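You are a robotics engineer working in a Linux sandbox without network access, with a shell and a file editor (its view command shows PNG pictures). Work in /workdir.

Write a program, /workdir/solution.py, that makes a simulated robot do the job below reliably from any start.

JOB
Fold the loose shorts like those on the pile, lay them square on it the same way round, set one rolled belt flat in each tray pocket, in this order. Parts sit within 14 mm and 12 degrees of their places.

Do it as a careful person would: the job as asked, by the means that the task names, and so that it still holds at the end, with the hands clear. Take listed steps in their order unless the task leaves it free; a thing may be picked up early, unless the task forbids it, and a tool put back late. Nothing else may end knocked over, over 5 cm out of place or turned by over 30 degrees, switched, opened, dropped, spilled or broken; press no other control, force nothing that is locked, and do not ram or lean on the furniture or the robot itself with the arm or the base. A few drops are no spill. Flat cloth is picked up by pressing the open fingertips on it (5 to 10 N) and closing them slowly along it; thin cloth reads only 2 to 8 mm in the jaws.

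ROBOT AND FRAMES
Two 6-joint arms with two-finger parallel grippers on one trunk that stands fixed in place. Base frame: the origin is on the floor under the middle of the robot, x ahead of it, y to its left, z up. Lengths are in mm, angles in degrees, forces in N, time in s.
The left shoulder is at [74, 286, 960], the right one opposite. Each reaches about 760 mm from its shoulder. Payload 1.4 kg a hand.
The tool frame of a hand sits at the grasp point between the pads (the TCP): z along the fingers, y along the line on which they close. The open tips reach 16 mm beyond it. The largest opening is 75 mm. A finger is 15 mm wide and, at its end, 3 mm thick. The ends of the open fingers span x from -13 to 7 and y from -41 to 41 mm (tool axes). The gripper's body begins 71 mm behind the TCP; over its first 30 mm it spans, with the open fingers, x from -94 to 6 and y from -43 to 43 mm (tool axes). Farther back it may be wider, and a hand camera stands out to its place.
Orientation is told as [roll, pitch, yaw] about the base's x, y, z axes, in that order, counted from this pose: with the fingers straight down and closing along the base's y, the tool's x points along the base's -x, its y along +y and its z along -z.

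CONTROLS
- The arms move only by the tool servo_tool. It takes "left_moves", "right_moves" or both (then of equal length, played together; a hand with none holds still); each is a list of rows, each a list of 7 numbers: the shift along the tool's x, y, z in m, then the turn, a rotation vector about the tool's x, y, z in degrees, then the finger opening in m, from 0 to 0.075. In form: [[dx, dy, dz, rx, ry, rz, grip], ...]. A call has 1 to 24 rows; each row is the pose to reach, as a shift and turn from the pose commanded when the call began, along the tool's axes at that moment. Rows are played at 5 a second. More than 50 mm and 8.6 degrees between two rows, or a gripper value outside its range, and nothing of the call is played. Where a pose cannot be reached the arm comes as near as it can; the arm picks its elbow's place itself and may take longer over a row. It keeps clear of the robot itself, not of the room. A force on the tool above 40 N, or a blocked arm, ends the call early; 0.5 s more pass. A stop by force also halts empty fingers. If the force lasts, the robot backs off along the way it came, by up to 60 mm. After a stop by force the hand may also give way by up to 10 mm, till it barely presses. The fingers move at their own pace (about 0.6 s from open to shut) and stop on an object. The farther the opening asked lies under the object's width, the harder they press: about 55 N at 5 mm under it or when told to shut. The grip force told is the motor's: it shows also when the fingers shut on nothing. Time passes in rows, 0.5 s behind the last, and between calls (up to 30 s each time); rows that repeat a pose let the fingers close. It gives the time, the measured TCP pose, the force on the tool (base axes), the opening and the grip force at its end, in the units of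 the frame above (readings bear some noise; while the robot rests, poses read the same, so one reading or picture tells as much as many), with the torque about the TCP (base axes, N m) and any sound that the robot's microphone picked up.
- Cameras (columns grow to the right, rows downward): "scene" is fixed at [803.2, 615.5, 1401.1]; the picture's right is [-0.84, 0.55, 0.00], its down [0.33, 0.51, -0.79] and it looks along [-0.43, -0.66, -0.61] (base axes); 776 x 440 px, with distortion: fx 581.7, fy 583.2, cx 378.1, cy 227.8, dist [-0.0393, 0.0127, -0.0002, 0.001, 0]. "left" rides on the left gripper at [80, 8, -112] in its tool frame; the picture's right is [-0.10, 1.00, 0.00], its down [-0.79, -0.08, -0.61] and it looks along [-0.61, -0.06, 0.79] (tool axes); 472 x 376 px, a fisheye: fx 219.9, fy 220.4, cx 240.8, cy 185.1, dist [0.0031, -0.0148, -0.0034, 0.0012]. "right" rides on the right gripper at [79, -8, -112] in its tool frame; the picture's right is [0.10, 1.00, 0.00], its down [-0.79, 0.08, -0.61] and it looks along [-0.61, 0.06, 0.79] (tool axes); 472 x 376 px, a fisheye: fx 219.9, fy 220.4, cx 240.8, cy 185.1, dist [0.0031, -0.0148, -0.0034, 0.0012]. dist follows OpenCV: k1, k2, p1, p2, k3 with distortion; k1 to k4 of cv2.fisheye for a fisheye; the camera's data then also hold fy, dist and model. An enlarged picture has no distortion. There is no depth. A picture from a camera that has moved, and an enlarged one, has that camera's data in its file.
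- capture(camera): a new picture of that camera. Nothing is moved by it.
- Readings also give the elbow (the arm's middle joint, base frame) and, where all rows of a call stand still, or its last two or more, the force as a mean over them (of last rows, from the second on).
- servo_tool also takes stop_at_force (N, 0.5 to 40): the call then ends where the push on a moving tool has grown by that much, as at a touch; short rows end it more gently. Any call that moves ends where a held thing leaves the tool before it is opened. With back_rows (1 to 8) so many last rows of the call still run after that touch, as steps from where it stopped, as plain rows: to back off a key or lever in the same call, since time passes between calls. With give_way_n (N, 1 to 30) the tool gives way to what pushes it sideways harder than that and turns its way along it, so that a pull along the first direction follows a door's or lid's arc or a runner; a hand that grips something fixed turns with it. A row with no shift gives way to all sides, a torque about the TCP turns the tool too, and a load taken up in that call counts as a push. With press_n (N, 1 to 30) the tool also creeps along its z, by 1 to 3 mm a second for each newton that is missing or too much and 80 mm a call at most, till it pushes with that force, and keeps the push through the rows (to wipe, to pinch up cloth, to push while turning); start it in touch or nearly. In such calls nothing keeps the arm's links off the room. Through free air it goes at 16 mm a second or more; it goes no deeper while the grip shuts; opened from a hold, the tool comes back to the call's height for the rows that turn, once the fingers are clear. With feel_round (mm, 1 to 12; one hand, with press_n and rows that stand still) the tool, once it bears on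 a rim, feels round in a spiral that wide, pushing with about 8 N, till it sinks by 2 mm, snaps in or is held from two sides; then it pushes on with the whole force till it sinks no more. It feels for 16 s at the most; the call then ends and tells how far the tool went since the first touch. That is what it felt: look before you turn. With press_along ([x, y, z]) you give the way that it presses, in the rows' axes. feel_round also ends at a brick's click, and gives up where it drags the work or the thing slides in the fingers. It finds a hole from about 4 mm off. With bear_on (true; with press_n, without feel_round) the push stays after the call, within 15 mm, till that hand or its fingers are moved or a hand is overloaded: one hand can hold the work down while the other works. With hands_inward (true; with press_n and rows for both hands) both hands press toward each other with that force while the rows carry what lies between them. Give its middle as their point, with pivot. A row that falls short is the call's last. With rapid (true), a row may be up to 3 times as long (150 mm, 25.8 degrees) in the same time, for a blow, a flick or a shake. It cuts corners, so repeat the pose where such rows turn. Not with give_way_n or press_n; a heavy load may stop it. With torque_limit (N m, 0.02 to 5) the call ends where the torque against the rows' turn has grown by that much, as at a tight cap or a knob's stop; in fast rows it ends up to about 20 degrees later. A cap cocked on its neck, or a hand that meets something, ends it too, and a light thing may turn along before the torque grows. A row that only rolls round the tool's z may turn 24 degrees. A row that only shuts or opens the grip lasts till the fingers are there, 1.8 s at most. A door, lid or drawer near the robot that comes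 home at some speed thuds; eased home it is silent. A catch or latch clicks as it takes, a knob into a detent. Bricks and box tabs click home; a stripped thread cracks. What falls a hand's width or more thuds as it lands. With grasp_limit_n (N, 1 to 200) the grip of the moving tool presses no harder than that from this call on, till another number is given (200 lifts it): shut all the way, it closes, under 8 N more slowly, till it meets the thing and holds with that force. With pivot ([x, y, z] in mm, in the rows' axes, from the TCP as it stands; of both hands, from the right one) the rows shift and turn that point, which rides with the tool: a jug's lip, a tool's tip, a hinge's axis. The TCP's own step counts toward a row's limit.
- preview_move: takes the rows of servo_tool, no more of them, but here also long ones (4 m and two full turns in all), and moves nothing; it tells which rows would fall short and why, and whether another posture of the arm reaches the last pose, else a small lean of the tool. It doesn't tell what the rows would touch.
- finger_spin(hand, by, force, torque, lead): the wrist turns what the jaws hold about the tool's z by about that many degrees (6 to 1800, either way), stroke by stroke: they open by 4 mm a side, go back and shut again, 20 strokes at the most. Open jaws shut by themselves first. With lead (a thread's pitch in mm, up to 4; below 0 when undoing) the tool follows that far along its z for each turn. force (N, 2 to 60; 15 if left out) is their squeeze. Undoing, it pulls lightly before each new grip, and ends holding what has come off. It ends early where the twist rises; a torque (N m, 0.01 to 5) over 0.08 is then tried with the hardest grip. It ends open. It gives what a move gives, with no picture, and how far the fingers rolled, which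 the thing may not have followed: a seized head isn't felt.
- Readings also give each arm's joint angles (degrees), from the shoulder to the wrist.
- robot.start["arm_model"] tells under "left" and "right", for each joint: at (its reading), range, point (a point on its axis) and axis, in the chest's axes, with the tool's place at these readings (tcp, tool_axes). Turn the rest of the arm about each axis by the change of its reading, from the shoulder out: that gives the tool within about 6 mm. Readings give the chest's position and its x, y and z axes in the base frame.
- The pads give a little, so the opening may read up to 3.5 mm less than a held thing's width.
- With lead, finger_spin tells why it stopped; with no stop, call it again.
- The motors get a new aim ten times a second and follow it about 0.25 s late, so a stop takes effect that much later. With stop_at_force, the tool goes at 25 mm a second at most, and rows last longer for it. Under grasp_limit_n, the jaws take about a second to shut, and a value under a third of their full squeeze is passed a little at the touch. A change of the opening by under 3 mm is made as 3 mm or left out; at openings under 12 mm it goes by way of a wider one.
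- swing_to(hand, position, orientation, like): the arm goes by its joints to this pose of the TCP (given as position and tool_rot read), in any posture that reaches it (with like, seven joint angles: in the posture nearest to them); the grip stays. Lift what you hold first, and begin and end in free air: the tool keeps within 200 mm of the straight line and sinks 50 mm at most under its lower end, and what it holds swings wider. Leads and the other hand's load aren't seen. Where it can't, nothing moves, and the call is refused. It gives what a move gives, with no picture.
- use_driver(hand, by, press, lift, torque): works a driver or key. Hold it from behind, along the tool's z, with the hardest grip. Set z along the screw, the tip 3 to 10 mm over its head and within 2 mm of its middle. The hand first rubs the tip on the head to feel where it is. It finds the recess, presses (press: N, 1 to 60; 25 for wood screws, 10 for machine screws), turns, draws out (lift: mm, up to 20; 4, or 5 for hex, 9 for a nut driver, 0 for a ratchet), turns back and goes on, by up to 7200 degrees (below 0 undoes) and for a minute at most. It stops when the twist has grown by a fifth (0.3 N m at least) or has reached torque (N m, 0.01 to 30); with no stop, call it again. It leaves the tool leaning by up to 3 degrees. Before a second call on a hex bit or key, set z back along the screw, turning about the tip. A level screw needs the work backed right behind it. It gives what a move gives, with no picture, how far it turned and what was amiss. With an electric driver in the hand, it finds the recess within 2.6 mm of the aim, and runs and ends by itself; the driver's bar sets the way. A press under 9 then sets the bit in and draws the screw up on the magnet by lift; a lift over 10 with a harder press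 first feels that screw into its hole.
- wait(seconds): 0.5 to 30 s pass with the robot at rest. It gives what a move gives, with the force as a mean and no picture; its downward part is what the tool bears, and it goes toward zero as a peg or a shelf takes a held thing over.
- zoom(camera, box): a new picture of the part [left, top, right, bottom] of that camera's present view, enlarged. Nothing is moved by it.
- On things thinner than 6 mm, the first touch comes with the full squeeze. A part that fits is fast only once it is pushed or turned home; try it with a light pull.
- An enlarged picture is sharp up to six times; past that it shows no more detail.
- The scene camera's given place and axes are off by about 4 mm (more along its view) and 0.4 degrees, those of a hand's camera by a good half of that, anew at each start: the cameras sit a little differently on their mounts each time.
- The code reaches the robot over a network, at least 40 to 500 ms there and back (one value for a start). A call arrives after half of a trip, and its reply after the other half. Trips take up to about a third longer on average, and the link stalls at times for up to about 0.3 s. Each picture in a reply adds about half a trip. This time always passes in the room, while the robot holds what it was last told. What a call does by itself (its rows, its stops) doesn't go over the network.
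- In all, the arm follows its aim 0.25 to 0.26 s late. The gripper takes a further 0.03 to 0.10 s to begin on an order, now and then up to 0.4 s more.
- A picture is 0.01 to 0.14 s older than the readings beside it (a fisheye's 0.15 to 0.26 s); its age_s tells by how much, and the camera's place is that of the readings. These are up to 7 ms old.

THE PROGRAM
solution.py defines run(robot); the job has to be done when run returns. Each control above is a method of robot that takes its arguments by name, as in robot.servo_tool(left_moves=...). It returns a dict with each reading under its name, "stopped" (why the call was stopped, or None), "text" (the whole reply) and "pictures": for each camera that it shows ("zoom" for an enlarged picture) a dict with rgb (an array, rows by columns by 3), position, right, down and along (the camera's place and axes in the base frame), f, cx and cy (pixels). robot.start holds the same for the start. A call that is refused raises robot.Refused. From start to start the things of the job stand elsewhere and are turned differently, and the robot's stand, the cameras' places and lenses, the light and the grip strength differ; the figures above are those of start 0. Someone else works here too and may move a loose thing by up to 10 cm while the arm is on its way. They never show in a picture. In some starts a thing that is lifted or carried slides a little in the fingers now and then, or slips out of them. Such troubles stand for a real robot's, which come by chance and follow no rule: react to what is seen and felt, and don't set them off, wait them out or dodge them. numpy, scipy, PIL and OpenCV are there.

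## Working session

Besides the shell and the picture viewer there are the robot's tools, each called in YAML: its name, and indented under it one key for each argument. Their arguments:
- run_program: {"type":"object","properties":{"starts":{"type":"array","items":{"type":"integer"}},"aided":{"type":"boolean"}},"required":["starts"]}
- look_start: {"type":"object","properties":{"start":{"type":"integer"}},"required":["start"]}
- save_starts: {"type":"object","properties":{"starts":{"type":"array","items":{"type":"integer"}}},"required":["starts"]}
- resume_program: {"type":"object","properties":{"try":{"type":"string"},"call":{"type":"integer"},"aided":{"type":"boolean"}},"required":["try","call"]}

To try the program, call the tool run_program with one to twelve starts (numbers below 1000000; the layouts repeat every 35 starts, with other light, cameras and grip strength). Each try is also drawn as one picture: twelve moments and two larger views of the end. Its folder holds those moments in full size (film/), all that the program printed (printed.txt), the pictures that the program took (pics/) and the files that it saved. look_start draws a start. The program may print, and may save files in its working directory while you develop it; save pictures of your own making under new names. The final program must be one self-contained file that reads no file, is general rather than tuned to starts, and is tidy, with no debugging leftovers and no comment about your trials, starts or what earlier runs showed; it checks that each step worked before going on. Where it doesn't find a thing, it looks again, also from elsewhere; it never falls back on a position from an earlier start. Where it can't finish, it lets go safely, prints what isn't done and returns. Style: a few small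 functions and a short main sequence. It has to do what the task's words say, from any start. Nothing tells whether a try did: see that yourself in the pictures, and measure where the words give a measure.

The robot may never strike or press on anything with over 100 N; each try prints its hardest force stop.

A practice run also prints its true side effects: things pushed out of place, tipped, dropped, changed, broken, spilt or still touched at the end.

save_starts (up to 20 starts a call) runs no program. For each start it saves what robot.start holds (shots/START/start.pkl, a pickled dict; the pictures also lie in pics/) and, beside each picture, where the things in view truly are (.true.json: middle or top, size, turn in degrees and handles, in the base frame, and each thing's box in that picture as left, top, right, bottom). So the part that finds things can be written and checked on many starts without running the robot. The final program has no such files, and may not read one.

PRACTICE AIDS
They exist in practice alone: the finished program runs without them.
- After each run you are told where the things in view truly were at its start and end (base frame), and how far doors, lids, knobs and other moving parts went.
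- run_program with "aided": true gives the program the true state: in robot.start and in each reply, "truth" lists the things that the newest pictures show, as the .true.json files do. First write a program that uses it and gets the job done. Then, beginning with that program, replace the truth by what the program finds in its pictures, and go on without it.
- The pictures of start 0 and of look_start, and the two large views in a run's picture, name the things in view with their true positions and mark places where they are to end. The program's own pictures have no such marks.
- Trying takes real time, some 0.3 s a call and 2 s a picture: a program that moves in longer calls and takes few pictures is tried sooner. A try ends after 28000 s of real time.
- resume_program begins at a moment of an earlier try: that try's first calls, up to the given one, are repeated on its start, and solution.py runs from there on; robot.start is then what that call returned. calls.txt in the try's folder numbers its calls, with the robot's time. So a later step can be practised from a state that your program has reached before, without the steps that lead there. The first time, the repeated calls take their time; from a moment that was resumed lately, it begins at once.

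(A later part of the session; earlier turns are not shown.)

View /workdir/v/a.png

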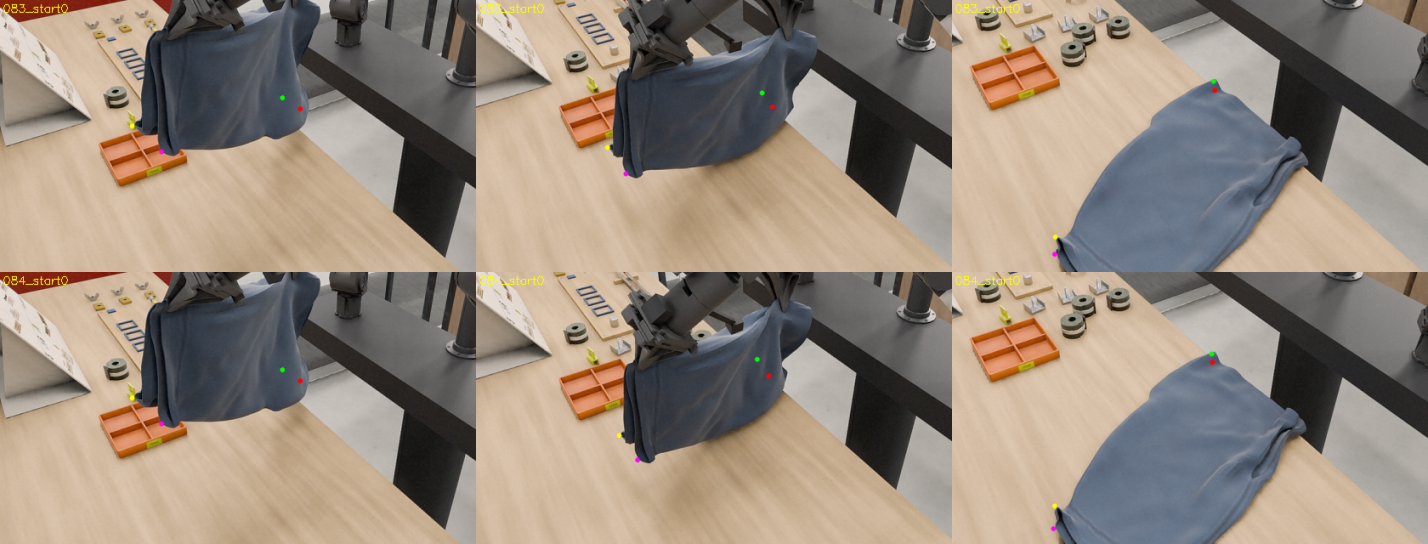

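```bash
cd /workdir && ls && wc -l src/*.py && cat src/d_cloth.py
```

```text
__pycache__
an1.py
an2.py
an3.py
an4.py
an5.py
cam.py
coll.py
design.py
dev.py
e1.py
e10.py
e11.py
e12.py
e13.py
e14.py
e15.py
e16.py
e17.py
e18.py
e19.py
e2.py
e20.py
e21.py
e22.py
e23.py
e24.py
e25.py
e26.py
e27.py
e28.py
e29.py
e3.py
e30.py
e31.py
e32.py
e33.py
e34.py
e35.py
e36.py
e37.py
e38.py
e39.py
e4.py
e40.py
e5.py
e6.py
e7.py
e8.py
e9.py
ed1.py
ed2.py
ed3.py
ev.py
hv.py
kin.py
lay.py
lg.sh
lib0.py
lib1.py
mk.py
mk.sh
mkposes.py
mont.py
mv.py
off.py
or.py
or2.py
ov.py
pics
pv.py
reach.py
runs
sh.sh
shots
solution.py
src
src_061
src_063
src_064
src_075
src_077
start0
sv.py
t1.py
t10.py
t11.py
t12.py
t13.py
t14.py
t15.py
t16.py
t17.py
t18.py
t19.py
t2.py
t20.py
t21.py
t22.py
t23.py
t24.py
t25.py
t26.py
t27.py
t28.py
t29.py
t3.py
t30.py
t31.py
t32.py
t33.py
t34.py
t35.py
t36.py
t37.py
t38.py
t39.py
t4.py
t40.py
t41.py
t42.py
t42b.py
t43.py
t44.py
t45.py
t46.py
t47.py
t48.py
t49.py
t5.py
t50.py
t6.py
t7.py
t8.py
t9.py
tr.py
tv.py
v
var.sh
vw.py
x1.py
x10.py
x11.py
x12.py
x13.py
x13.tpl
x2.py
x3.py
x4.py
x5.py
x6.py
x7.py
x8.py
x9.py
  392 src/a_core.py
  206 src/b_things.py
  391 src/c_parts.py
  355 src/d_cloth.py
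  157 src/e_pile.py
   32 src/f_main.py
 1533 total
# ---------------------------------------------------------------- cloth in pictures

SIGHT = np.array([-0.61, 0.0, 0.79])  # where a hand's camera looks, in the tool frame
WAIST = 364  # between the hands when they hold the waist's corners
PILE_TOP = TABLE + 32
SKEW = 7
TRIES = 3


def overlook(rig, hand, point, distance):
    """A picture of a point from as nearly straight above as the arm gets."""
    for tilt in range(0, 75, 5):
        rotation = tool(hand.bearing(point), tilt, 105 * hand.side)
        ray = spin(28 * np.cross(UP, rotation @ SIGHT) / np.hypot(*(rotation @ SIGHT)[:2])) @ rotation @ SIGHT
        pose = point - distance * ray - rotation @ CAMERA, rotation
        if hand.shortfall(*pose) < 3 and hand.stretch(*pose) < 7:
            break
    rig.move({hand: (at(hand.goal[0], max(hand.goal[0][2], 930)), None, 0)})
    rig.swing(hand, hand.posture(*pose))
    rig.move({hand: pose})
    return rig.look(hand)


def pieces(mask):
    """Outlines of the pieces of cloth in a mask, from right to left."""
    count, labels = cv2.connectedComponents(opened(mask, 20).astype(np.uint8))
    gaps = np.array([BENCH.clearance(labels != i) for i in range(1, count)])
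    masks = [mask & (gap == gaps.min(0)) & (gap < 60) for gap in gaps]
    found = [BENCH.points(outline) for own in masks for outline in outlines(own, 5000)]
    return sorted(found, key=lambda outline: outline[:, 1].mean())


def middle_of(outline):
    moments = cv2.moments(outline.astype(np.float32))
    return at(np.array([moments['m10'], moments['m01']]) / moments['m00'])


def corner(outline, heading):
    """The point of an outline that lies farthest along a heading."""
    return at(outline[(outline @ way(heading)[:2]).argmax()])


def rim(outline, point, heading):
    """Where the line from a point along a heading leaves the outline."""
    along, across = ((outline - point[:2]) @ turn('z', heading)[:2, :2]).T
    return at(point) + along[abs(across) < abs(across).min() + 5].max() * way(heading)


def crotch_of(outline):
    """The bottom of the outline's deepest notch."""
    cells = BENCH.cells(outline)
    notches = cv2.convexityDefects(cells, cv2.convexHull(cells, returnPoints=False))[:, 0]
    return at(outline[notches[notches[:, 3].argmax(), 2]])


def gap_at(outline, point, heading):
    """Middle and width of the gap between the legs at the point."""
    along, across = ((outline - point[:2]) @ turn('z', heading)[:2, :2]).T
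    near = across[abs(along) < 4]
    left, right = near[near > 0].min(initial=100), near[near < 0].max(initial=-100)
    return at(point) + (left + right) / 2 * way(heading + 90), left - right


def outline_in(world, views, middle, z):
    """The outline of the cloth that the views show about the middle."""
    mask = (vote(views, z, is_cloth) > 0.5) & (~world.pile_area | (apart(middle, world.pile) < 100))
    found = [BENCH.points(outline) for outline in outlines(mask, 1500)]
    if not found:
        raise Trouble('the shorts were lost from sight')
    return min(found, key=lambda outline: apart(middle_of(outline), middle))


def sight_shorts(rig, world, middle, z=TABLE + 4):
    """The outline of the shorts lying about the middle, seen from both hands."""
    rig.move({hand: (at((350, middle[1] + 190 * hand.side), 1010), tool(0, 5), 0) for hand in rig.hands}, hold=1)
    return outline_in(world, [rig.look(hand) for hand in rig.hands], middle, z)


def find_loose_corner(rig, world):
    """The other corner of the waist, and the heading from there to the corner that the left hand holds."""
    held = rig.left.pose()[0]
    rig.move({rig.right: (at(held + [-280, -220, 0], 1000), tool(0, 5), 0)}, hold=1)
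    outline = outline_in(world, [rig.look(rig.right)], held - [300, 0, 0], TABLE + 5)
    tip = corner(outline[np.linalg.norm(outline - held[:2], axis=1) < 385], -115)
    return tip, heading_of(held - tip)


def find_cloth(rig, world):
    """Find the heap and, to its left, the pile."""
    rig.rest(*rig.hands)
    views = [rig.look()] + [peek(rig, rig.left, at((470, y)), 330) for y in (150, 480, 800)]
    found = pieces(vote(views, TABLE + 20, is_cloth) > 0.6)
    if len(found) < 2:
        raise Trouble('the shorts and the pile were not both found')
    world.heap, world.pile = middle_of(found[0]), middle_of(found[-1])
    world.pile_area = BENCH.clearance(~BENCH.fill(found[-1])) < 8


def peeping_corner(outline):
    """The tip of a flat corner that peeps out beside a flap on a heap's far side, and its seam's heading; or None."""
    cells, middle, corners = BENCH.cells(outline), middle_of(outline), []
    for *ends, bottom, depth in cv2.convexityDefects(cells, cv2.convexHull(cells, returnPoints=False))[:, 0]:
        flap, tip = sorted(outline[ends], key=lambda end: end[1])
        if depth * BENCH.cell / 256 > 9 and abs(heading_of(tip - middle[:2])) < 55 and apart(tip, outline[bottom]) < 30:
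            corners.append((apart(tip, outline[bottom]), at(tip), (heading_of(flap - tip) + 196) % 360))
    return min(corners, key=lambda found: found[0])[1:] if corners else None


def find_tab(rig, world):
    """The corner of the waist that shows in the heap, and the heading of its side seam."""
    rig.rest(rig.left)
    tabs = []
    for offset in ((100, 20, 0), (120, 45, 0), (120, -10, 0), (80, 40, 0), (140, 20, 0)):
        view = overlook(rig, rig.left, world.heap + offset, 300)
        tab = peeping_corner(outline_in(world, [view], world.heap, TABLE + 3))
        for other in tabs if tab else []:
            if apart(tab[0], other[0]) < 5:
                return (tab[0] + other[0]) / 2, (tab[1] + other[1]) / 2
        tabs += [tab] if tab else []
    raise Trouble('no corner of the waist shows')


# ---------------------------------------------------------------- handling cloth

def holds(hand):
    return 1 < hand.width < 15


def check_hold(*hands):
    if not all(map(holds, hands)):
        raise Trouble('the shorts slipped out of the fingers')


def shut(rig, targets, **how):
    """Shut the fingers; cloth that shifts between them may end the first call early."""
    return rig.move(targets, **how) or rig.move(targets, **how)


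def pinch(rig, hand, point, rotation, opening):
    """Press the open fingertips on flat cloth and shut them slowly. Tells whether they hold it."""
    position, _ = tips_at(at(point, TABLE + 1), rotation)
    rig.move({hand: (position + 150 * UP, rotation, opening)}, load=0)
    if lower(rig, hand, (position, rotation)) and rig.move({hand: (position - 4 * UP, None)}, rows=7, push=7):
        shut(rig, {hand: (None, None, 0)}, rows=7, hold=2, push=7)
    rig.move({hand: (position + 15 * UP, None)}, rows=4)
    hand.trim = np.zeros(3)
    return holds(hand)


def reaching(hand, point, heading):
    """The most upright tool, closing across the heading, that reaches a point on the table."""
    rotations = [tool(heading, tilt) for tilt in range(6, 48, 2)]
    beyond = point + 8 * way(hand.bearing(point))
    return next((rotation for rotation in rotations if hand.shortfall(*tips_at(beyond, rotation)) < 1), rotations[-1])


def leaning(hand, point, heading, least):
    """The pose at the point with jaws that close across the heading, leaned outward as far as the reach needs."""
    outward = way(hand.bearing(point))
    poses = [tips_at(point, spin(np.cross(outward, UP) * lean) @ tool(heading, 0)) for lean in range(least, 86, 5)]
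    return next((pose for pose in poses if hand.shortfall(pose[0] + 12 * outward, pose[1]) < 1), poses[-1])


def lean_on(heading, side, bank, tilt):
    """Jaws that close across the heading, banked toward its left (side 1) or right and tilted along it."""
    return turn('z', heading) @ turn('x', side * bank) @ tool(0, tilt)


def scoop(rig, edges, opening, depth, hover=0):
    """Slide each hand's lower finger under an edge, given as (point, rotation), and grip all layers."""
    def poses(inside, height, width):
        targets = {}
        for hand, (point, rotation) in edges.items():
            down = -np.sign(rotation[2, 1]) * rotation[:, 1]
            inward = -at(down, 0) / np.hypot(*down[:2])
            tip = TIP * rotation[:, 2] + (width / 2 + 2) * down - 4 * abs(rotation[2, 0]) * UP
            targets[hand] = at(point, TABLE + height) + inside * inward - tip, rotation, width
        return targets

    ready = rig.move(poses(-22, 90, opening), load=0) and rig.move(poses(-22, 25, opening), hold=1)
    if ready:
        rig.settle(*edges)
    if ready and rig.move(poses(-22, hover, opening), rows=5, hold=1, push=0 if hover else 1):
        for height in hover + np.array([0, 3, 6]):  # a fingertip that sticks on the table comes free higher up
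            slid = rig.move(poses(depth, height, opening), rows=8 if height == hover else 3, hold=1)
            if slid and all(apart(hand.goal[0], hand.pose()[0]) < 12 for hand in edges):
                break
        shut(rig, poses(depth, hover + 2, 0), rows=4, hold=2)
    rig.move(poses(depth - 10, 20, 0), rows=3)
    held = all(2.4 < hand.width < 20 for hand in edges)
    if not held:
        rig.move(poses(depth - 10, 8, opening), rows=3, hold=1)
        rig.move(poses(-35, 15, opening), rows=4)
        rig.move(poses(-35, 130, opening))
    for hand in edges:
        hand.trim = np.zeros(3)
    return held


# ---------------------------------------------------------------- spreading and folding

def hang_up(rig, world):
    """The left hand lifts the shorts by a corner of the waist, so that they fall open."""
    left = rig.left
    for _ in range(TRIES):
        tip, seam = find_tab(rig, world)
        point = tip + 10 * way(seam) + 7 * way(seam + 90)
        if pinch(rig, left, point, tool(seam - 90, left.tilt_for(point, 16) + 4), 36):
            break
    else:
        raise Trouble('the corner of the waist could not be pinched')
    y = np.clip(world.waist[1] + 100, 90, 170)
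    rig.move({left: (at(tip, 850), tool(seam - 90, 40))}, step=25, load=1)
    rig.move({left: [((520, (tip[1] + y) / 2, 1100), tool(-15, 70, -45)), ((450, y, 1420), tool(-15, 105, -50))]},
             hold=2, load=3.5)
    check_hold(left)


def draw_out(rig, world):
    """The left hand draws the hanging shorts forward along the table, the waist's edge on their right."""
    left, y = rig.left, np.clip(world.waist[1] + 100, 90, 170)
    end = np.array([700, y, 775])
    rig.move({left: [((330, y, 1290), tool(-15, 85, -55)), ((330, y, 1130), tool(-15, 55, -60))]}, step=30, load=2.5)
    rig.move({left: [((520, y, 880), tool(-15, 40, -60)), (end, tool(-15, left.tilt_for(end), -60))]}, step=30, load=0.5)
    check_hold(left)


def catch_corner(rig, world):
    """The right hand pinches the other corner of the waist."""
    right = rig.right
    for _ in range(TRIES):
        tip, edge = find_loose_corner(rig, world)
        point = tip + 9 * way(edge) + 10 * way(edge + 95)
        if pinch(rig, right, point, tool(edge, right.tilt_for(point, 26) + 4), 36):
            return
        rise(rig, right, 120)
    raise Trouble('the second corner of the waist could not be pinched')


def lay_out(rig, world):
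    """Both hands lift the shorts by the waist, draw them forward over the table's edge and let go."""
    far, y = world.waist[:2]

    def poses(hand, stations):
        path = []
        for x, z, tilt in stations:
            point = np.array([x, y + hand.side * WAIST / 2, z])
            heading = np.clip(hand.bearing(point), -45, 55)
            path.append((point, tool(heading, max(tilt, hand.tilt_for(point) - 3), max(-90, heading - 90))))
        return path

    back = [(430, 1000, 45), (300, 1225, 62), (215, 1215, 60)]
    forth = [(215, 1180, 57), (far - 260, 990, 35), (far - 30, 790, 35), (far, 762, 35)]
    rig.move({hand: poses(hand, back) for hand in rig.hands}, step=30, hold=3, load=1.8)
    rig.move({hand: poses(hand, forth) for hand in rig.hands}, step=30, hold=1, load=0)
    check_hold(*rig.hands)
    rig.move({hand: (None, None, 25) for hand in rig.hands}, hold=1)
    rig.move({hand: (hand.goal[0] + [5, -4 * hand.side, 90], None) for hand in rig.hands})


def find_spine(rig, world):
    """Where to pinch the waist's middle and the two inseams, a little right of the line between them."""
    outline = sight_shorts(rig, world, world.waist - [230, 0, 0])
    crotch, hips = crotch_of(outline), world.waist - [70, 0, 0]
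    middle = (rim(outline, hips, 90) + rim(outline, hips, -90)) / 2
    heading = heading_of(middle - crotch)
    gaps = [gap_at(outline, crotch - s * way(heading), heading) for s in range(30, 125, 5)]
    nearest = max(world.edge + 25, 325, middle[1] + 140)
    gap = [gaps[0][0], *(point for point, width in gaps if width < 58 and point[0] > nearest)][-1]
    heading = heading_of(middle - gap)
    rig.rest(rig.right)
    top = rim(outline_in(world, [overlook(rig, rig.left, hips, 300)], hips, TABLE + 4), middle, heading)
    rig.rest(rig.left)
    return top - 24 * way(heading) - 9 * way(heading + 90), gap, heading


def take_spine(rig, world):
    """The right hand draws the legs together and pinches both inseams; the left one pinches the waist's middle."""
    left, right = rig.hands
    top, gap, heading = find_spine(rig, world)
    rotation = reaching(right, gap, heading)
    pinch(rig, right, gap, rotation, 75)
    for _ in range(TRIES):
        rig.move({right: (None, None, 30)}, hold=1)
        if pinch(rig, right, gap - 7 * way(heading + 90), rotation, 72) and right.width > 2.5:
            break
    else:
        raise Trouble('the inseams could not be pinched')
    rig.move({right: leaning(right, at(gap, TABLE + 22), heading, 50)})
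    if not any(pinch(rig, left, top, reaching(left, top, heading), 65) for _ in range(TRIES)):
        raise Trouble('the waist could not be pinched')
    world.spine = top, gap


def fold_along(rig, world):
    """Lift the shorts by their middle line, so that the halves hang together, and draw them onto the table."""
    span, heading = apart(*world.spine) - 4, 18
    end = at((335 + span * way(heading)[0], world.waist[1] + 205))

    def ends(top_short, top_z, gap_short, gap_z):
        return (at(end + top_short * way(heading - 100), top_z),
                at(end - span * way(heading) + gap_short * way(heading - 90), gap_z))

    def paths(stations):
        lines = [(top, (gap - top) * span / np.linalg.norm(gap - top)) for top, gap in stations]
        return {rig.left: [leaning(rig.left, top, heading_of(-line), 25) for top, line in lines],
                rig.right: [leaning(rig.right, top + line, heading_of(-line), 45) for top, line in lines]}

    up = [[at(point, 830) for point in world.spine], ends(250, 960, 290, 980), ends(305, 1020, 385, 1070)]
    down = [ends(300, 960, 385, 1050), ends(205, 920, 265, 1005), ends(70, 800, 95, 835),
            ends(35, 768, 38, 776), ends(0, 758, 0, 758)]
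    up, down = paths(up), paths(down)
    rig.move(up, step=30, hold=4, load=1.8)
    rig.move(down, step=25, hold=1, load=0)
    check_hold(*rig.hands)
    rig.move({hand: (None, None, 25) for hand in rig.hands}, hold=1)
    rig.move({hand: (hand.goal[0] + [0, 20 * hand.side, 165 + 35 * hand.side], None) for hand in rig.hands})
    world.half = end, heading


def take_middle(rig, world):
    """Both hands take the halved shorts by their edges, half way along."""
    top, heading = world.half
    station = top - 110 * way(heading + 90) - 226 * way(heading)
    heading -= SKEW
    for _ in range(TRIES):
        rig.rest(rig.right)
        outline = sight_shorts(rig, world, station, TABLE + 6)
        edges = {hand: (rim(outline, station, heading + 90 * hand.side), lean_on(heading - yaw, -hand.side, bank, 0))
                 for hand, yaw, bank in zip(rig.hands, (-6, 12), (54, 66))}
        if scoop(rig, edges, 45, 26):
            return
    raise Trouble('the halved shorts could not be taken up')


def fold_across(rig, world):
    """Lift the halved shorts by their middle and lay them down again, the waist on top."""
    half = apart(*(hand.goal[0] for hand in rig.hands)) / 2 - 2
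    end = at((390, np.clip(world.pile[1] - 540, min(world.waist[1] - 30, 150), 150)), 0)

    def poses(hand, stations):
        return [(end + [x, (half + out) * hand.side, z], lean_on(hand.side * yaw, -hand.side, bank, tilt))
                for x, out, z, bank, yaw, tilt in stations]

    up = [(100, 0, 900, 65, 15, 0), (230, 0, 1020, 75, 30, 0), (290, 0, 1030, 80, 35, 0)]
    down = [(280, 0, 990, 80, 35, 0), (230, 0, 950, 75, 25, 0), (75, 0, 800, 60, 5, 15),
            (35, 0, 775, 55, 0, 20), (0, 0, 770, 55, 0, 20)]
    away = [(-5, 60, 795, 55, 0, 20), (-5, 80, 850, 55, 0, 20), (-5, 80, 930, 30, 0, 10)]
    rig.move({hand: (hand.goal[0] + 110 * UP, None) for hand in rig.hands}, step=30, load=1)
    rig.move({hand: poses(hand, up) for hand in rig.hands}, step=30, hold=3, load=1.8)
    rig.move({hand: poses(hand, down) for hand in rig.hands}, step=25, hold=1, load=0)
    check_hold(*rig.hands)
    rig.move({hand: (None, None, 20) for hand in rig.hands}, hold=1)
    rig.move({hand: poses(hand, away) for hand in rig.hands})
    world.packet = at(end + [110, -15, 0])
```

```bash
cd /workdir && cat x13.tpl && cat var.sh && cat mk.py && cat src/f_main.py
```

```text
def shorts_truth(*vs):
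    for v in vs:
        for t in v.truth or []:
            if 'own_corners' in t: return t
def snap(rig,p,size=620):
    t=shorts_truth(scene(rig,np.array(p,float),size))
    if t: print('snap',np.array(t['own_corners']+[t['neck']]).astype(int).tolist(),t['top_z'],[h.pose()[0].astype(int).tolist() for h in rig.hands])
    return t
VAR=dict(
 A=([(35,-248,960,90,-276,980),(42,-302,1000,119,-366,1050)],[(42,-302,925,119,-366,1005),(30,-213,900,82,-252,965),(10,-70,790,26,-81,810),(5,-35,765,10,-33,770)]),
 B=([(-20,-248,1000,0,-276,980),(-45,-302,1110,-10,-366,1050)],[(-45,-302,1070,-10,-366,1000),(-35,-230,1010,-7,-252,960),(-15,-110,860,-3,-100,825),(-5,-35,775,0,-33,770)]),
 C=([(-20,-248,960,0,-276,980),(-45,-302,1000,-10,-366,1050)],[(-45,-302,925,-10,-366,1005),(-32,-213,900,-7,-252,965),(-10,-70,790,-3,-81,810),(-5,-35,765,0,-33,770)]),
 D=([(-20,-248,1000,0,-276,980),(-45,-302,1120,-10,-366,1050)],[(-45,-302,1080,-10,-366,1000),(-35,-302,1020,-7,-250,950),(-20,-295,895,-4,-185,885),(-12,-185,858,-3,-110,825),(-5,-70,778,0,-40,772)]),
 E=([(-20,-248,1000,0,-276,980),(-45,-302,1120,-10,-366,1050)],[(-45,-302,1075,-10,-366,995),(-35,-285,985,-7,-260,945),(-10,-245,885,-4,-185,880),(0,-140,845,-3,-100,820),(0,-50,775,0,-33,770)]),
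#MORE
)
def fold_paths(rig,span,wy,stations,ey=205,ex=335,heading=18):
    end=at((ex+span*way(heading)[0],wy+ey),0)
    S=[(end+s[:3],end-span*way(heading)+s[3:]) if len(s)==6 else s for s in stations]
    lines=[(top,(gap-top)*span/np.linalg.norm(gap-top)) for top,gap in S]
    return {rig.left:[leaning(rig.left,top,heading_of(-line),25) for top,line in lines],
            rig.right:[leaning(rig.right,top+line,heading_of(-line),int(np.interp(rig.right.radius(top+line),[250,400],[20,45]))) for top,line in lines]},end
def fold_along(rig, world):
    span=apart(*world.spine)-4;up,down,*k=VAR['@V'];k=k[0] if k else {}
    P=lambda s:fold_paths(rig,span,world.waist[1],s,**k)[0]
    rig.move(P([[at(point,830) for point in world.spine]]+up),step=30,hold=4,load=1.8);snap(rig,(500,world.waist[1]-170,880))
    rig.move(P(down[:2]),step=25,load=1);snap(rig,(500,world.waist[1]-100,840))
    rig.move(P(down[2:]+[(0,0,758,0,0,758)]),step=25,hold=1,load=0)
    rig.move({hand: (None, None, 25) for hand in rig.hands}, hold=1)
    rig.move({hand: (hand.goal[0] + [0, 20 * hand.side, 165 + 35 * hand.side], None) for hand in rig.hands})
    rig.rest(*rig.hands);t=snap(rig,(480,world.waist[1]+50,760))
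    print('half @V',((np.array(t['own_corners']+[t['centre']])-t['neck'])@turn('z',18)).astype(int).tolist(),t['lies_open'],t['top_z'])
def run(robot): steps(robot,fold_along)
#!/bin/bash
sed "s/@V/$1/g" ${T:-x13.tpl} > x13.py; ./mk.py x13.py ${2:-078_start0} ${3:-fold_along}
#!/usr/bin/env python3
# mk.py exp.py [runs stage [from]]
import sys,glob,pickle,zlib,base64
st={};fr=None
if len(sys.argv)>2:
    for name in sys.argv[2].split(','):
        R=[r for r in glob.glob(f'runs/{name}*') if r.endswith(name) or '_' not in name][0];calls=[l.split() for l in open(R+'/calls.txt')];fr=sys.argv[3]
        S=[s for s in pickle.load(open(R+'/states.pkl','rb')) if s[0]==fr][-1];st[S[1]]=base64.b64encode(zlib.compress(S[2])).decode()
        print(R,'call',max([int(l[0]) for l in calls if float(l[1])<=S[1]+0.05]),'t',S[1])
    if len(sys.argv)>4: fr=sys.argv[4]
src='\n\n'.join(open(f).read() for f in sorted(glob.glob('src/[a-z]_*.py')))
open('solution.py','w').write(src if sys.argv[1]=='final' else src+open('dev.py').read()+f'STATE={st!r}\nFROM={fr!r}\n'+open(sys.argv[1]).read())
# ---------------------------------------------------------------- the job

def let_go(rig):
    """Set down what the hands hold, open them and take them clear."""
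    for hand in rig.hands:
        hand.restart()
        if hand.grip == 0 and hand.width > 1:
            rig.move({hand: (at(hand.goal[0], min(hand.goal[0][2], 810)), None)}, step=25)
    rig.move({hand: (None, None, min(75, hand.width + 25)) for hand in rig.hands}, hold=1)
    rig.rest(*rig.hands)


def attempt(rig, world, goal, steps):
    """Take the steps toward a goal. Tells whether they all worked."""
    try:
        for step in steps:
            step(rig, world)
        return True
    except (Trouble, rig.robot.Refused) as trouble:
        print(f'Not done: {goal} ({trouble}).')
        let_go(rig)
        return False


FOLDING = [hang_up, draw_out, catch_corner, lay_out, take_spine, fold_along, take_middle, fold_across]


def run(robot):
    rig, world = Rig(robot), World()
    if attempt(rig, world, 'the shorts and the belts', [survey, find_cloth]):
        attempt(rig, world, 'folding and stacking the shorts', [clear_table, *FOLDING, take_packet, tow, leave_packet])
        attempt(rig, world, 'filling the tray', [fill_tray])
```

```bash
cd /workdir && cat src/a_core.py
```

```text
"""Fold the shorts, lay them on the pile, then set one belt in each tray pocket.

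Lengths are in mm, angles in degrees and forces in N, all in the base frame.
"""
from itertools import product

import cv2
import numpy as np
from scipy.interpolate import CubicSpline
from scipy.optimize import least_squares, linear_sum_assignment
from scipy.spatial.transform import Rotation

TABLE = 740.0
UP = np.array([0.0, 0.0, 1.0])
DOWN = np.diag([-1.0, 1.0, -1.0])
TIP = 16.0  # from the TCP to the fingertips


class Trouble(Exception):
    """A step that could not be done."""


# ---------------------------------------------------------------- geometry

def turn(axis, angle):
    return Rotation.from_euler(axis, angle, degrees=True).as_matrix()


def spin(vector):
    return Rotation.from_rotvec(vector, degrees=True).as_matrix()


def twist(matrix):
    return Rotation.from_matrix(matrix).as_rotvec(degrees=True)


def frame(position, rotation):
    return np.vstack([np.c_[rotation, position], [0, 0, 0, 1]])


def way(heading):
    """The level unit vector of a heading."""
    return np.array([np.cos(np.radians(heading)), np.sin(np.radians(heading)), 0.0])


def heading_of(vector):
    return np.degrees(np.arctan2(vector[1], vector[0]))


def wrap(angle, period=360):
    return (angle + period / 2) % period - period / 2


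def at(point, z=TABLE):
    return np.array([point[0], point[1], z], float)


def apart(a, b):
    return np.hypot(a[0] - b[0], a[1] - b[1])


def tool(heading, tilt, roll=0):
    """Fingers down, then tilted forward along the heading and rolled."""
    return turn('z', heading) @ turn('y', -tilt) @ DOWN @ turn('z', roll)


def tips_at(point, rotation):
    """The pose that puts the lowest edge of the shut fingertips at the point."""
    return point - TIP * rotation[:, 2] + 3 * abs(rotation[2, 0]) * UP, rotation


# ---------------------------------------------------------------- arms

class Arm:
    """Kinematics of one arm, with the errors of its readings."""
    STIFFNESS = np.radians([80, 80, 80, 10, 10, 10])  # N m per degree
    MARGINS = np.array([[3, 3, 25, 4, 8, 3], [-3, -3, -6, -4, -8, -3]]).T

    def __init__(self, model, chest):
        used = [i for i, (low, high) in enumerate(model['range']) if high > low]
        self.used, self.zero = used, np.array(model['at'])[used]
        self.limits = np.array(model['range'])[used] + self.MARGINS
        self.points = np.array(model['point'])[used] + chest
        self.axes = np.array(model['axis'])[used]
        self.axes /= np.linalg.norm(self.axes, axis=1)[:, None]
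        self.screws = np.zeros((6, 4, 4))
        self.screws[:, :3, :3] = np.cross(np.eye(3), self.axes[:, None])
        self.screws[:, :3, 3] = np.cross(self.points, self.axes)
        self.tool = frame(np.add(model['tcp'], chest), spin(twist(np.transpose(model['tool_axes']))))
        self.base = self.points[0]
        self.errors = np.zeros(15)  # joint offsets, joint sag per N m, shift of the whole arm

    def forward(self, q):
        """Tool frame, joint axes and points on them, for one or many postures."""
        a = np.radians(q - self.zero)[..., None, None]
        links = np.eye(4) + np.sin(a) * self.screws + (1 - np.cos(a)) * (self.screws @ self.screws)
        for i in range(1, 6):
            links[..., i, :, :] = links[..., i - 1, :, :] @ links[..., i, :, :]
        axes = (links[..., :3, :3] @ self.axes[..., None])[..., 0]
        points = (links[..., :3, :3] @ self.points[..., None])[..., 0] + links[..., :3, 3]
        return links[..., 5, :, :] @ self.tool, axes, points

    def weight_torques(self, q):
        pose, axes, points = self.forward(q)
        joints = np.moveaxis(points, -2, 0)
        masses = [(2, (joints[1] + joints[2]) / 2, 1.3), (3, (joints[2] + joints[3]) / 2, 1.0),
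                  (4, joints[4], 0.45), (6, (pose @ [6, 0, -110, 1])[..., :3], 0.86)]
        return sum((np.arange(6) < carriers) * -9.81e-3 * kg
                   * np.cross(axes, middle[..., None, :] - points)[..., 2]
                   for carriers, middle, kg in masses)

    def play(self, q):
        """How far the joints truly lie from their readings."""
        return self.errors[:6] + self.errors[6:12] * self.weight_torques(q)

    def correction(self, q):
        """The transform from poses as read to true poses."""
        change = self.forward(q + self.play(q))[0] @ np.linalg.inv(self.forward(q)[0])
        return frame(self.errors[12:], np.eye(3)) @ change

    def solve(self, position, rotation, q):
        """True joint angles at the position, turned as near to the rotation as the limits allow."""
        low, high = (self.limits + self.play(q)[:, None]).T
        q, position = np.clip(q, low, high), position - self.errors[12:]
        for _ in range(60):
            pose, axes, points = self.forward(q)
            miss = np.r_[position - pose[:3, 3], 25 * np.radians(twist(rotation @ pose[:3, :3].T))]
            jacobian = np.r_[np.cross(axes, pose[:3, 3] - points).T, 25 * axes.T]
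            free = np.ones(6, bool)
            for _ in range(3):
                part = jacobian * free
                step = np.degrees(np.linalg.solve(part.T @ part + 20 * np.eye(6), part.T @ miss))
                free &= ~((q <= low) & (step < 0) | (q >= high) & (step > 0))
            q, before = np.clip(q + step / max(1, abs(step).max() / 10), low, high), q
            if abs(q - before).max() < 0.05:
                break
        return q

    def command(self, q, push):
        """The pose to order so that the arm stands at q and pushes down with that force."""
        pose, axes, points = self.forward(q)
        lever = (pose @ [0, 0, TIP, 1])[:3] - points
        bend = -push * np.cross(axes, lever)[:, 2] / 1000 / self.STIFFNESS
        return self.forward(q - self.play(q) + bend)[0]

    def bearing(self, point):
        return heading_of(point[:2] - self.base[:2])

    def radius(self, point):
        return apart(point, self.base)

    def posture(self, position, rotation):
        facing = self.bearing(position) * self.axes[0, 2]
        return self.solve(position, rotation, np.array([facing, 30, 70, 40, 90, 0]))

    def shortfall(self, position, rotation):
        """How far a pose is out of reach, in mm plus degrees."""
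        pose = self.forward(self.posture(position, rotation))[0]
        return (np.linalg.norm(pose[:3, 3] + self.errors[12:] - position)
                + np.linalg.norm(twist(rotation @ pose[:3, :3].T)))

    def stretch(self, position, rotation):
        """By how many degrees the elbow is straighter than keeps the arm steady in the air."""
        return max(0, 52 - self.posture(position, rotation)[2])

    def tilt_for(self, point, least=10):
        """The outward tilt of the fingers that reaches a point on the table."""
        return max(least, np.interp(self.radius(point), [330, 450, 510, 570, 630, 690, 730, 750], [-20, 0, 12, 25, 38, 52, 62, 74]))


class Hand(Arm):
    """An arm with what it has been told."""

    def __init__(self, name, start):
        super().__init__(start['arm_model'][name], np.array(start['chest position']))
        self.name, self.side = name, 1 if name == 'left' else -1
        self.trim, self.load, self.grip = np.zeros(3), 0.0, 75.0
        self.read(start)
        self.restart()

    def read(self, reply):
        self.q = np.array(reply[self.name + '_joint angles'])[self.used]
        rotation = turn('xyz', reply[self.name + '_tool_rot']) @ DOWN
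        self.reading = frame(reply[self.name + '_position'], rotation)
        self.width = reply[self.name + '_gripper_width']

    def pose(self):
        pose = self.correction(self.q) @ self.reading
        return pose[:3, 3], pose[:3, :3]

    def restart(self):
        """Plan on from where the hand stands."""
        self.goal, self.push, self.trim = self.pose(), 0.0, np.zeros(3)
        self.ordered = self.forward(self.q)[0]

    def rows(self, path):
        """servo_tool rows for a list of (position, rotation, opening, push)."""
        q, start, rows = self.q, self.ordered, []
        for position, rotation, grip, push in path:
            q = self.solve(position + self.trim, rotation, q)
            step = np.linalg.inv(self.ordered) @ self.command(q, push)
            shift, roll = step[:3, 3], twist(step[:3, :3])
            share = 1 / max(1, np.linalg.norm(shift) / 49.5, np.linalg.norm(roll) / 8.5)
            self.ordered = self.ordered @ frame(shift * share, spin(roll * share))
            row = np.linalg.inv(start) @ self.ordered
            rows.append([*(row[:3, 3] / 1000).tolist(), *twist(row[:3, :3]).tolist(), float(grip) / 1000])
            self.goal, self.grip, self.push = (position, rotation), grip, push
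        return rows


def between(a, b, share):
    """A path point part of the way from a to b."""
    rotation = a[1] @ spin(twist(a[1].T @ b[1]) * share)
    return (a[0] + (b[0] - a[0]) * share, rotation, *(np.add(a[2:], np.subtract(b[2:], a[2:]) * share)))


def waypoints(hand, targets, push):
    """Targets are (position, rotation[, opening]); None keeps the value before."""
    points = [(*hand.goal, hand.grip, hand.push)]
    for target in targets if isinstance(targets, list) else [targets]:
        given = (*target, None)[:3]
        points.append((*(old if new is None else np.asarray(new, float)
                         for old, new in zip(points[-1], given)), push - hand.load))
    return points


class Rig:
    """The robot: two hands and three cameras."""

    def __init__(self, robot):
        self.robot = robot
        self.left, self.right = self.hands = Hand('left', robot.start), Hand('right', robot.start)
        self.mounts = {name: np.zeros(6) for name in ('left', 'right', 'scene')}
        self.scores, self.wood = np.zeros(48), {}

    def call(self, control, **arguments):
        reply = getattr(self.robot, control)(**arguments)
        for hand in self.hands:
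            if hand.name + '_position' in reply:
                hand.read(reply)
        return reply

    def move(self, targets, step=44, rows=1, hold=0, push=0, load=None):
        """Take each hand through its targets, in step. Tells whether all rows were played."""
        for hand in targets:
            hand.load = hand.load if load is None else load
        points = [waypoints(hand, targets[hand], push) for hand in targets]
        path = []
        for start, end in zip(zip(*points), list(zip(*points))[1:]):
            count = max(max(np.linalg.norm(b[0] - a[0]) / step, np.linalg.norm(twist(a[1].T @ b[1])) / 7.8)
                        for a, b in zip(start, end))
            count = max(rows, int(np.ceil(count)))
            path += [[between(a, b, (i + 1) / count) for a, b in zip(start, end)] for i in range(count)]
        path += path[-1:] * hold
        for first in range(0, len(path), 24):
            part = zip(targets, zip(*path[first:first + 24]))
            reply = self.call('servo_tool', **{hand.name + '_moves': hand.rows(own) for hand, own in part})
            if reply['stopped'] or any('out of reach' in key for key in reply):
                for hand in targets:
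                    hand.restart()
                return False
        return True

    def settle(self, *hands, within=2.0):
        """Order away what the soft joints leave between the hands and their goals."""
        for _ in range(3):
            misses = [hand.goal[0] - hand.pose()[0] for hand in hands]
            if np.linalg.norm(misses, axis=1).max() < within:
                return
            for hand, miss in zip(hands, misses):
                hand.trim = np.clip(hand.trim + 0.8 * miss, -40, 40)
            self.move({hand: (None, None) for hand in hands}, rows=2)

    def swing(self, hand, q):
        """Go to true joint angles by the joints, which also renews the ordered pose."""
        pose = hand.command(q, 0)
        like = np.zeros(7)
        like[hand.used] = q
        angles = Rotation.from_matrix(pose[:3, :3] @ DOWN).as_euler('xyz', degrees=True)
        try:
            reply = self.call('swing_to', hand=hand.name, position=pose[:3, 3].tolist(),
                              orientation=angles.tolist(), like=like.tolist())
        except self.robot.Refused:
            return False
        hand.restart()
        if not reply['stopped']:
            goal = hand.forward(q)[0]
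            hand.ordered, hand.goal = pose, (goal[:3, 3] + hand.errors[12:], goal[:3, :3])
        return not reply['stopped']

    def rest(self, *hands):
        """Lift the hands and swing them aside, out of each other's way."""
        rises = {hand: (at(hand.goal[0], max(hand.goal[0][2], 930)), None) for hand in hands}
        self.move(rises, load=0)
        for hand in hands:
            heading = 45 if hand is self.left else -25
            pose = at(hand.base + 330 * way(heading), 1080), tool(heading, 25)
            if not self.swing(hand, hand.posture(*pose)):
                self.move({hand: pose})

    def look(self, hand=None, box=None):
        """A picture from a hand's camera, or from the scene camera; enlarged if a box is given."""
        name = hand.name if hand else 'scene'
        for _ in range(6):
            before = np.array([each.q for each in self.hands])
            self.call('wait', seconds=0.5)
            if abs(before - [each.q for each in self.hands]).max() < 1:
                break
        reply = self.call('zoom', camera=name, box=box) if box else self.call('capture', camera=name)
        view = View(self, hand, reply['pictures']['zoom' if box else name])
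        if name not in self.wood:
            self.wood[name] = view.wood_colour()
        return view


# ---------------------------------------------------------------- pictures

class View:
    """A picture with its camera's corrected place."""

    def __init__(self, rig, hand, picture):
        self.rig, self.hand, self.name = rig, hand, hand.name if hand else 'scene'
        self.rgb, self.dist = picture['rgb'], picture.get('dist')
        self.fisheye = picture.get('model') == 'fisheye'
        self.focus = np.array([picture['f'], picture.get('fy', picture['f'])])
        self.centre = np.array([picture['cx'], picture['cy']])
        self.told = frame(picture['position'], np.transpose([picture[key] for key in ('right', 'down', 'along')]))
        self.q, self.opening = (hand.q, hand.width) if hand else (None, None)
        self.correct()

    def correct(self):
        mount = self.rig.mounts[self.name]
        pose = self.told @ frame(mount[3:], spin(mount[:3]))
        if self.hand:
            pose = self.hand.correction(self.q) @ pose
        self.eye, self.axes = pose[:3, 3], pose[:3, :3]

    def bend(self, radius):
        """The lens's radial factor."""
        k = np.zeros(4) if self.dist is None else self.dist
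        terms = k if self.fisheye else k[:2]
        return 1 + sum(term * radius ** (2 * i + 2) for i, term in enumerate(terms))

    def pixels(self, points):
        local = (np.asarray(points, float) - self.eye) @ self.axes
        side = np.hypot(local[..., 0], local[..., 1]) + 1e-9
        radius = np.arctan2(side, local[..., 2])
        radius = np.minimum(radius, 1.4) if self.fisheye else np.tan(np.minimum(radius, 1.1))
        return local[..., :2] * (radius * self.bend(radius) / side)[..., None] * self.focus + self.centre

    def rays(self, pixels):
        flat = (np.asarray(pixels, float) - self.centre) / self.focus
        radius = seen = np.hypot(flat[..., 0], flat[..., 1]) + 1e-9
        for _ in range(6):
            radius = seen / self.bend(radius)
        angle = radius if self.fisheye else np.arctan(radius)
        local = np.concatenate([flat * (np.sin(angle) / seen)[..., None], np.cos(angle)[..., None]], -1)
        return local @ self.axes.T

    def on_plane(self, pixels, z=TABLE):
        rays = self.rays(pixels)
        return self.eye + rays * ((z - self.eye[2]) / np.minimum(rays[..., 2:], -0.05))

    def clear(self, pixels):
        """Which pixels lie in the picture and beside the camera's own gripper."""
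        u, v = pixels[..., 0], pixels[..., 1]
        height, width = self.rgb.shape[:2]
        inside = (u > 2) & (v > 2) & (u < width - 3) & (v < height - 3)
        if not self.fisheye:
            return inside
        across = abs(u - self.centre[0] + 3 - self.hand.side * 0.1 * (v - 160))
        gap = 0.8 * self.opening
        finger = (v > 142) & (across < gap + np.minimum(16 + 0.8 * (v - 148), 118 - 0.6 * gap))
        opening = (v < 255) & (across < gap - 18)
        return inside & (np.hypot(u - self.centre[0], v - self.centre[1]) < 228) & (~finger | opening)

    def logs(self):
        return np.log(cv2.GaussianBlur(self.rgb.astype(np.float32), (0, 0), 0.6) + 4)

    def wood_colour(self):
        """The colour of the bare table: the brighter part of what is seen in front of the robot."""
        x, y = np.meshgrid(np.arange(330, 800, 8.0), np.arange(-300, 600, 8.0))
        pixels = self.pixels(np.dstack([x, y, 0 * x + TABLE]))
        u, v = pixels[self.clear(pixels)].astype(int).T
        colours = self.logs()[v, u]
        light = colours.mean(1)
        return np.median(colours[light > np.percentile(light, 85) - 0.25], axis=0)

    def colours(self):
        """Lightness, redness and yellowness, each as a log ratio to the bare table."""
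        red, green, blue = np.moveaxis(self.logs() - self.rig.wood[self.name], 2, 0)
        return (red + green + blue) / 3, red - green, green - blue
```

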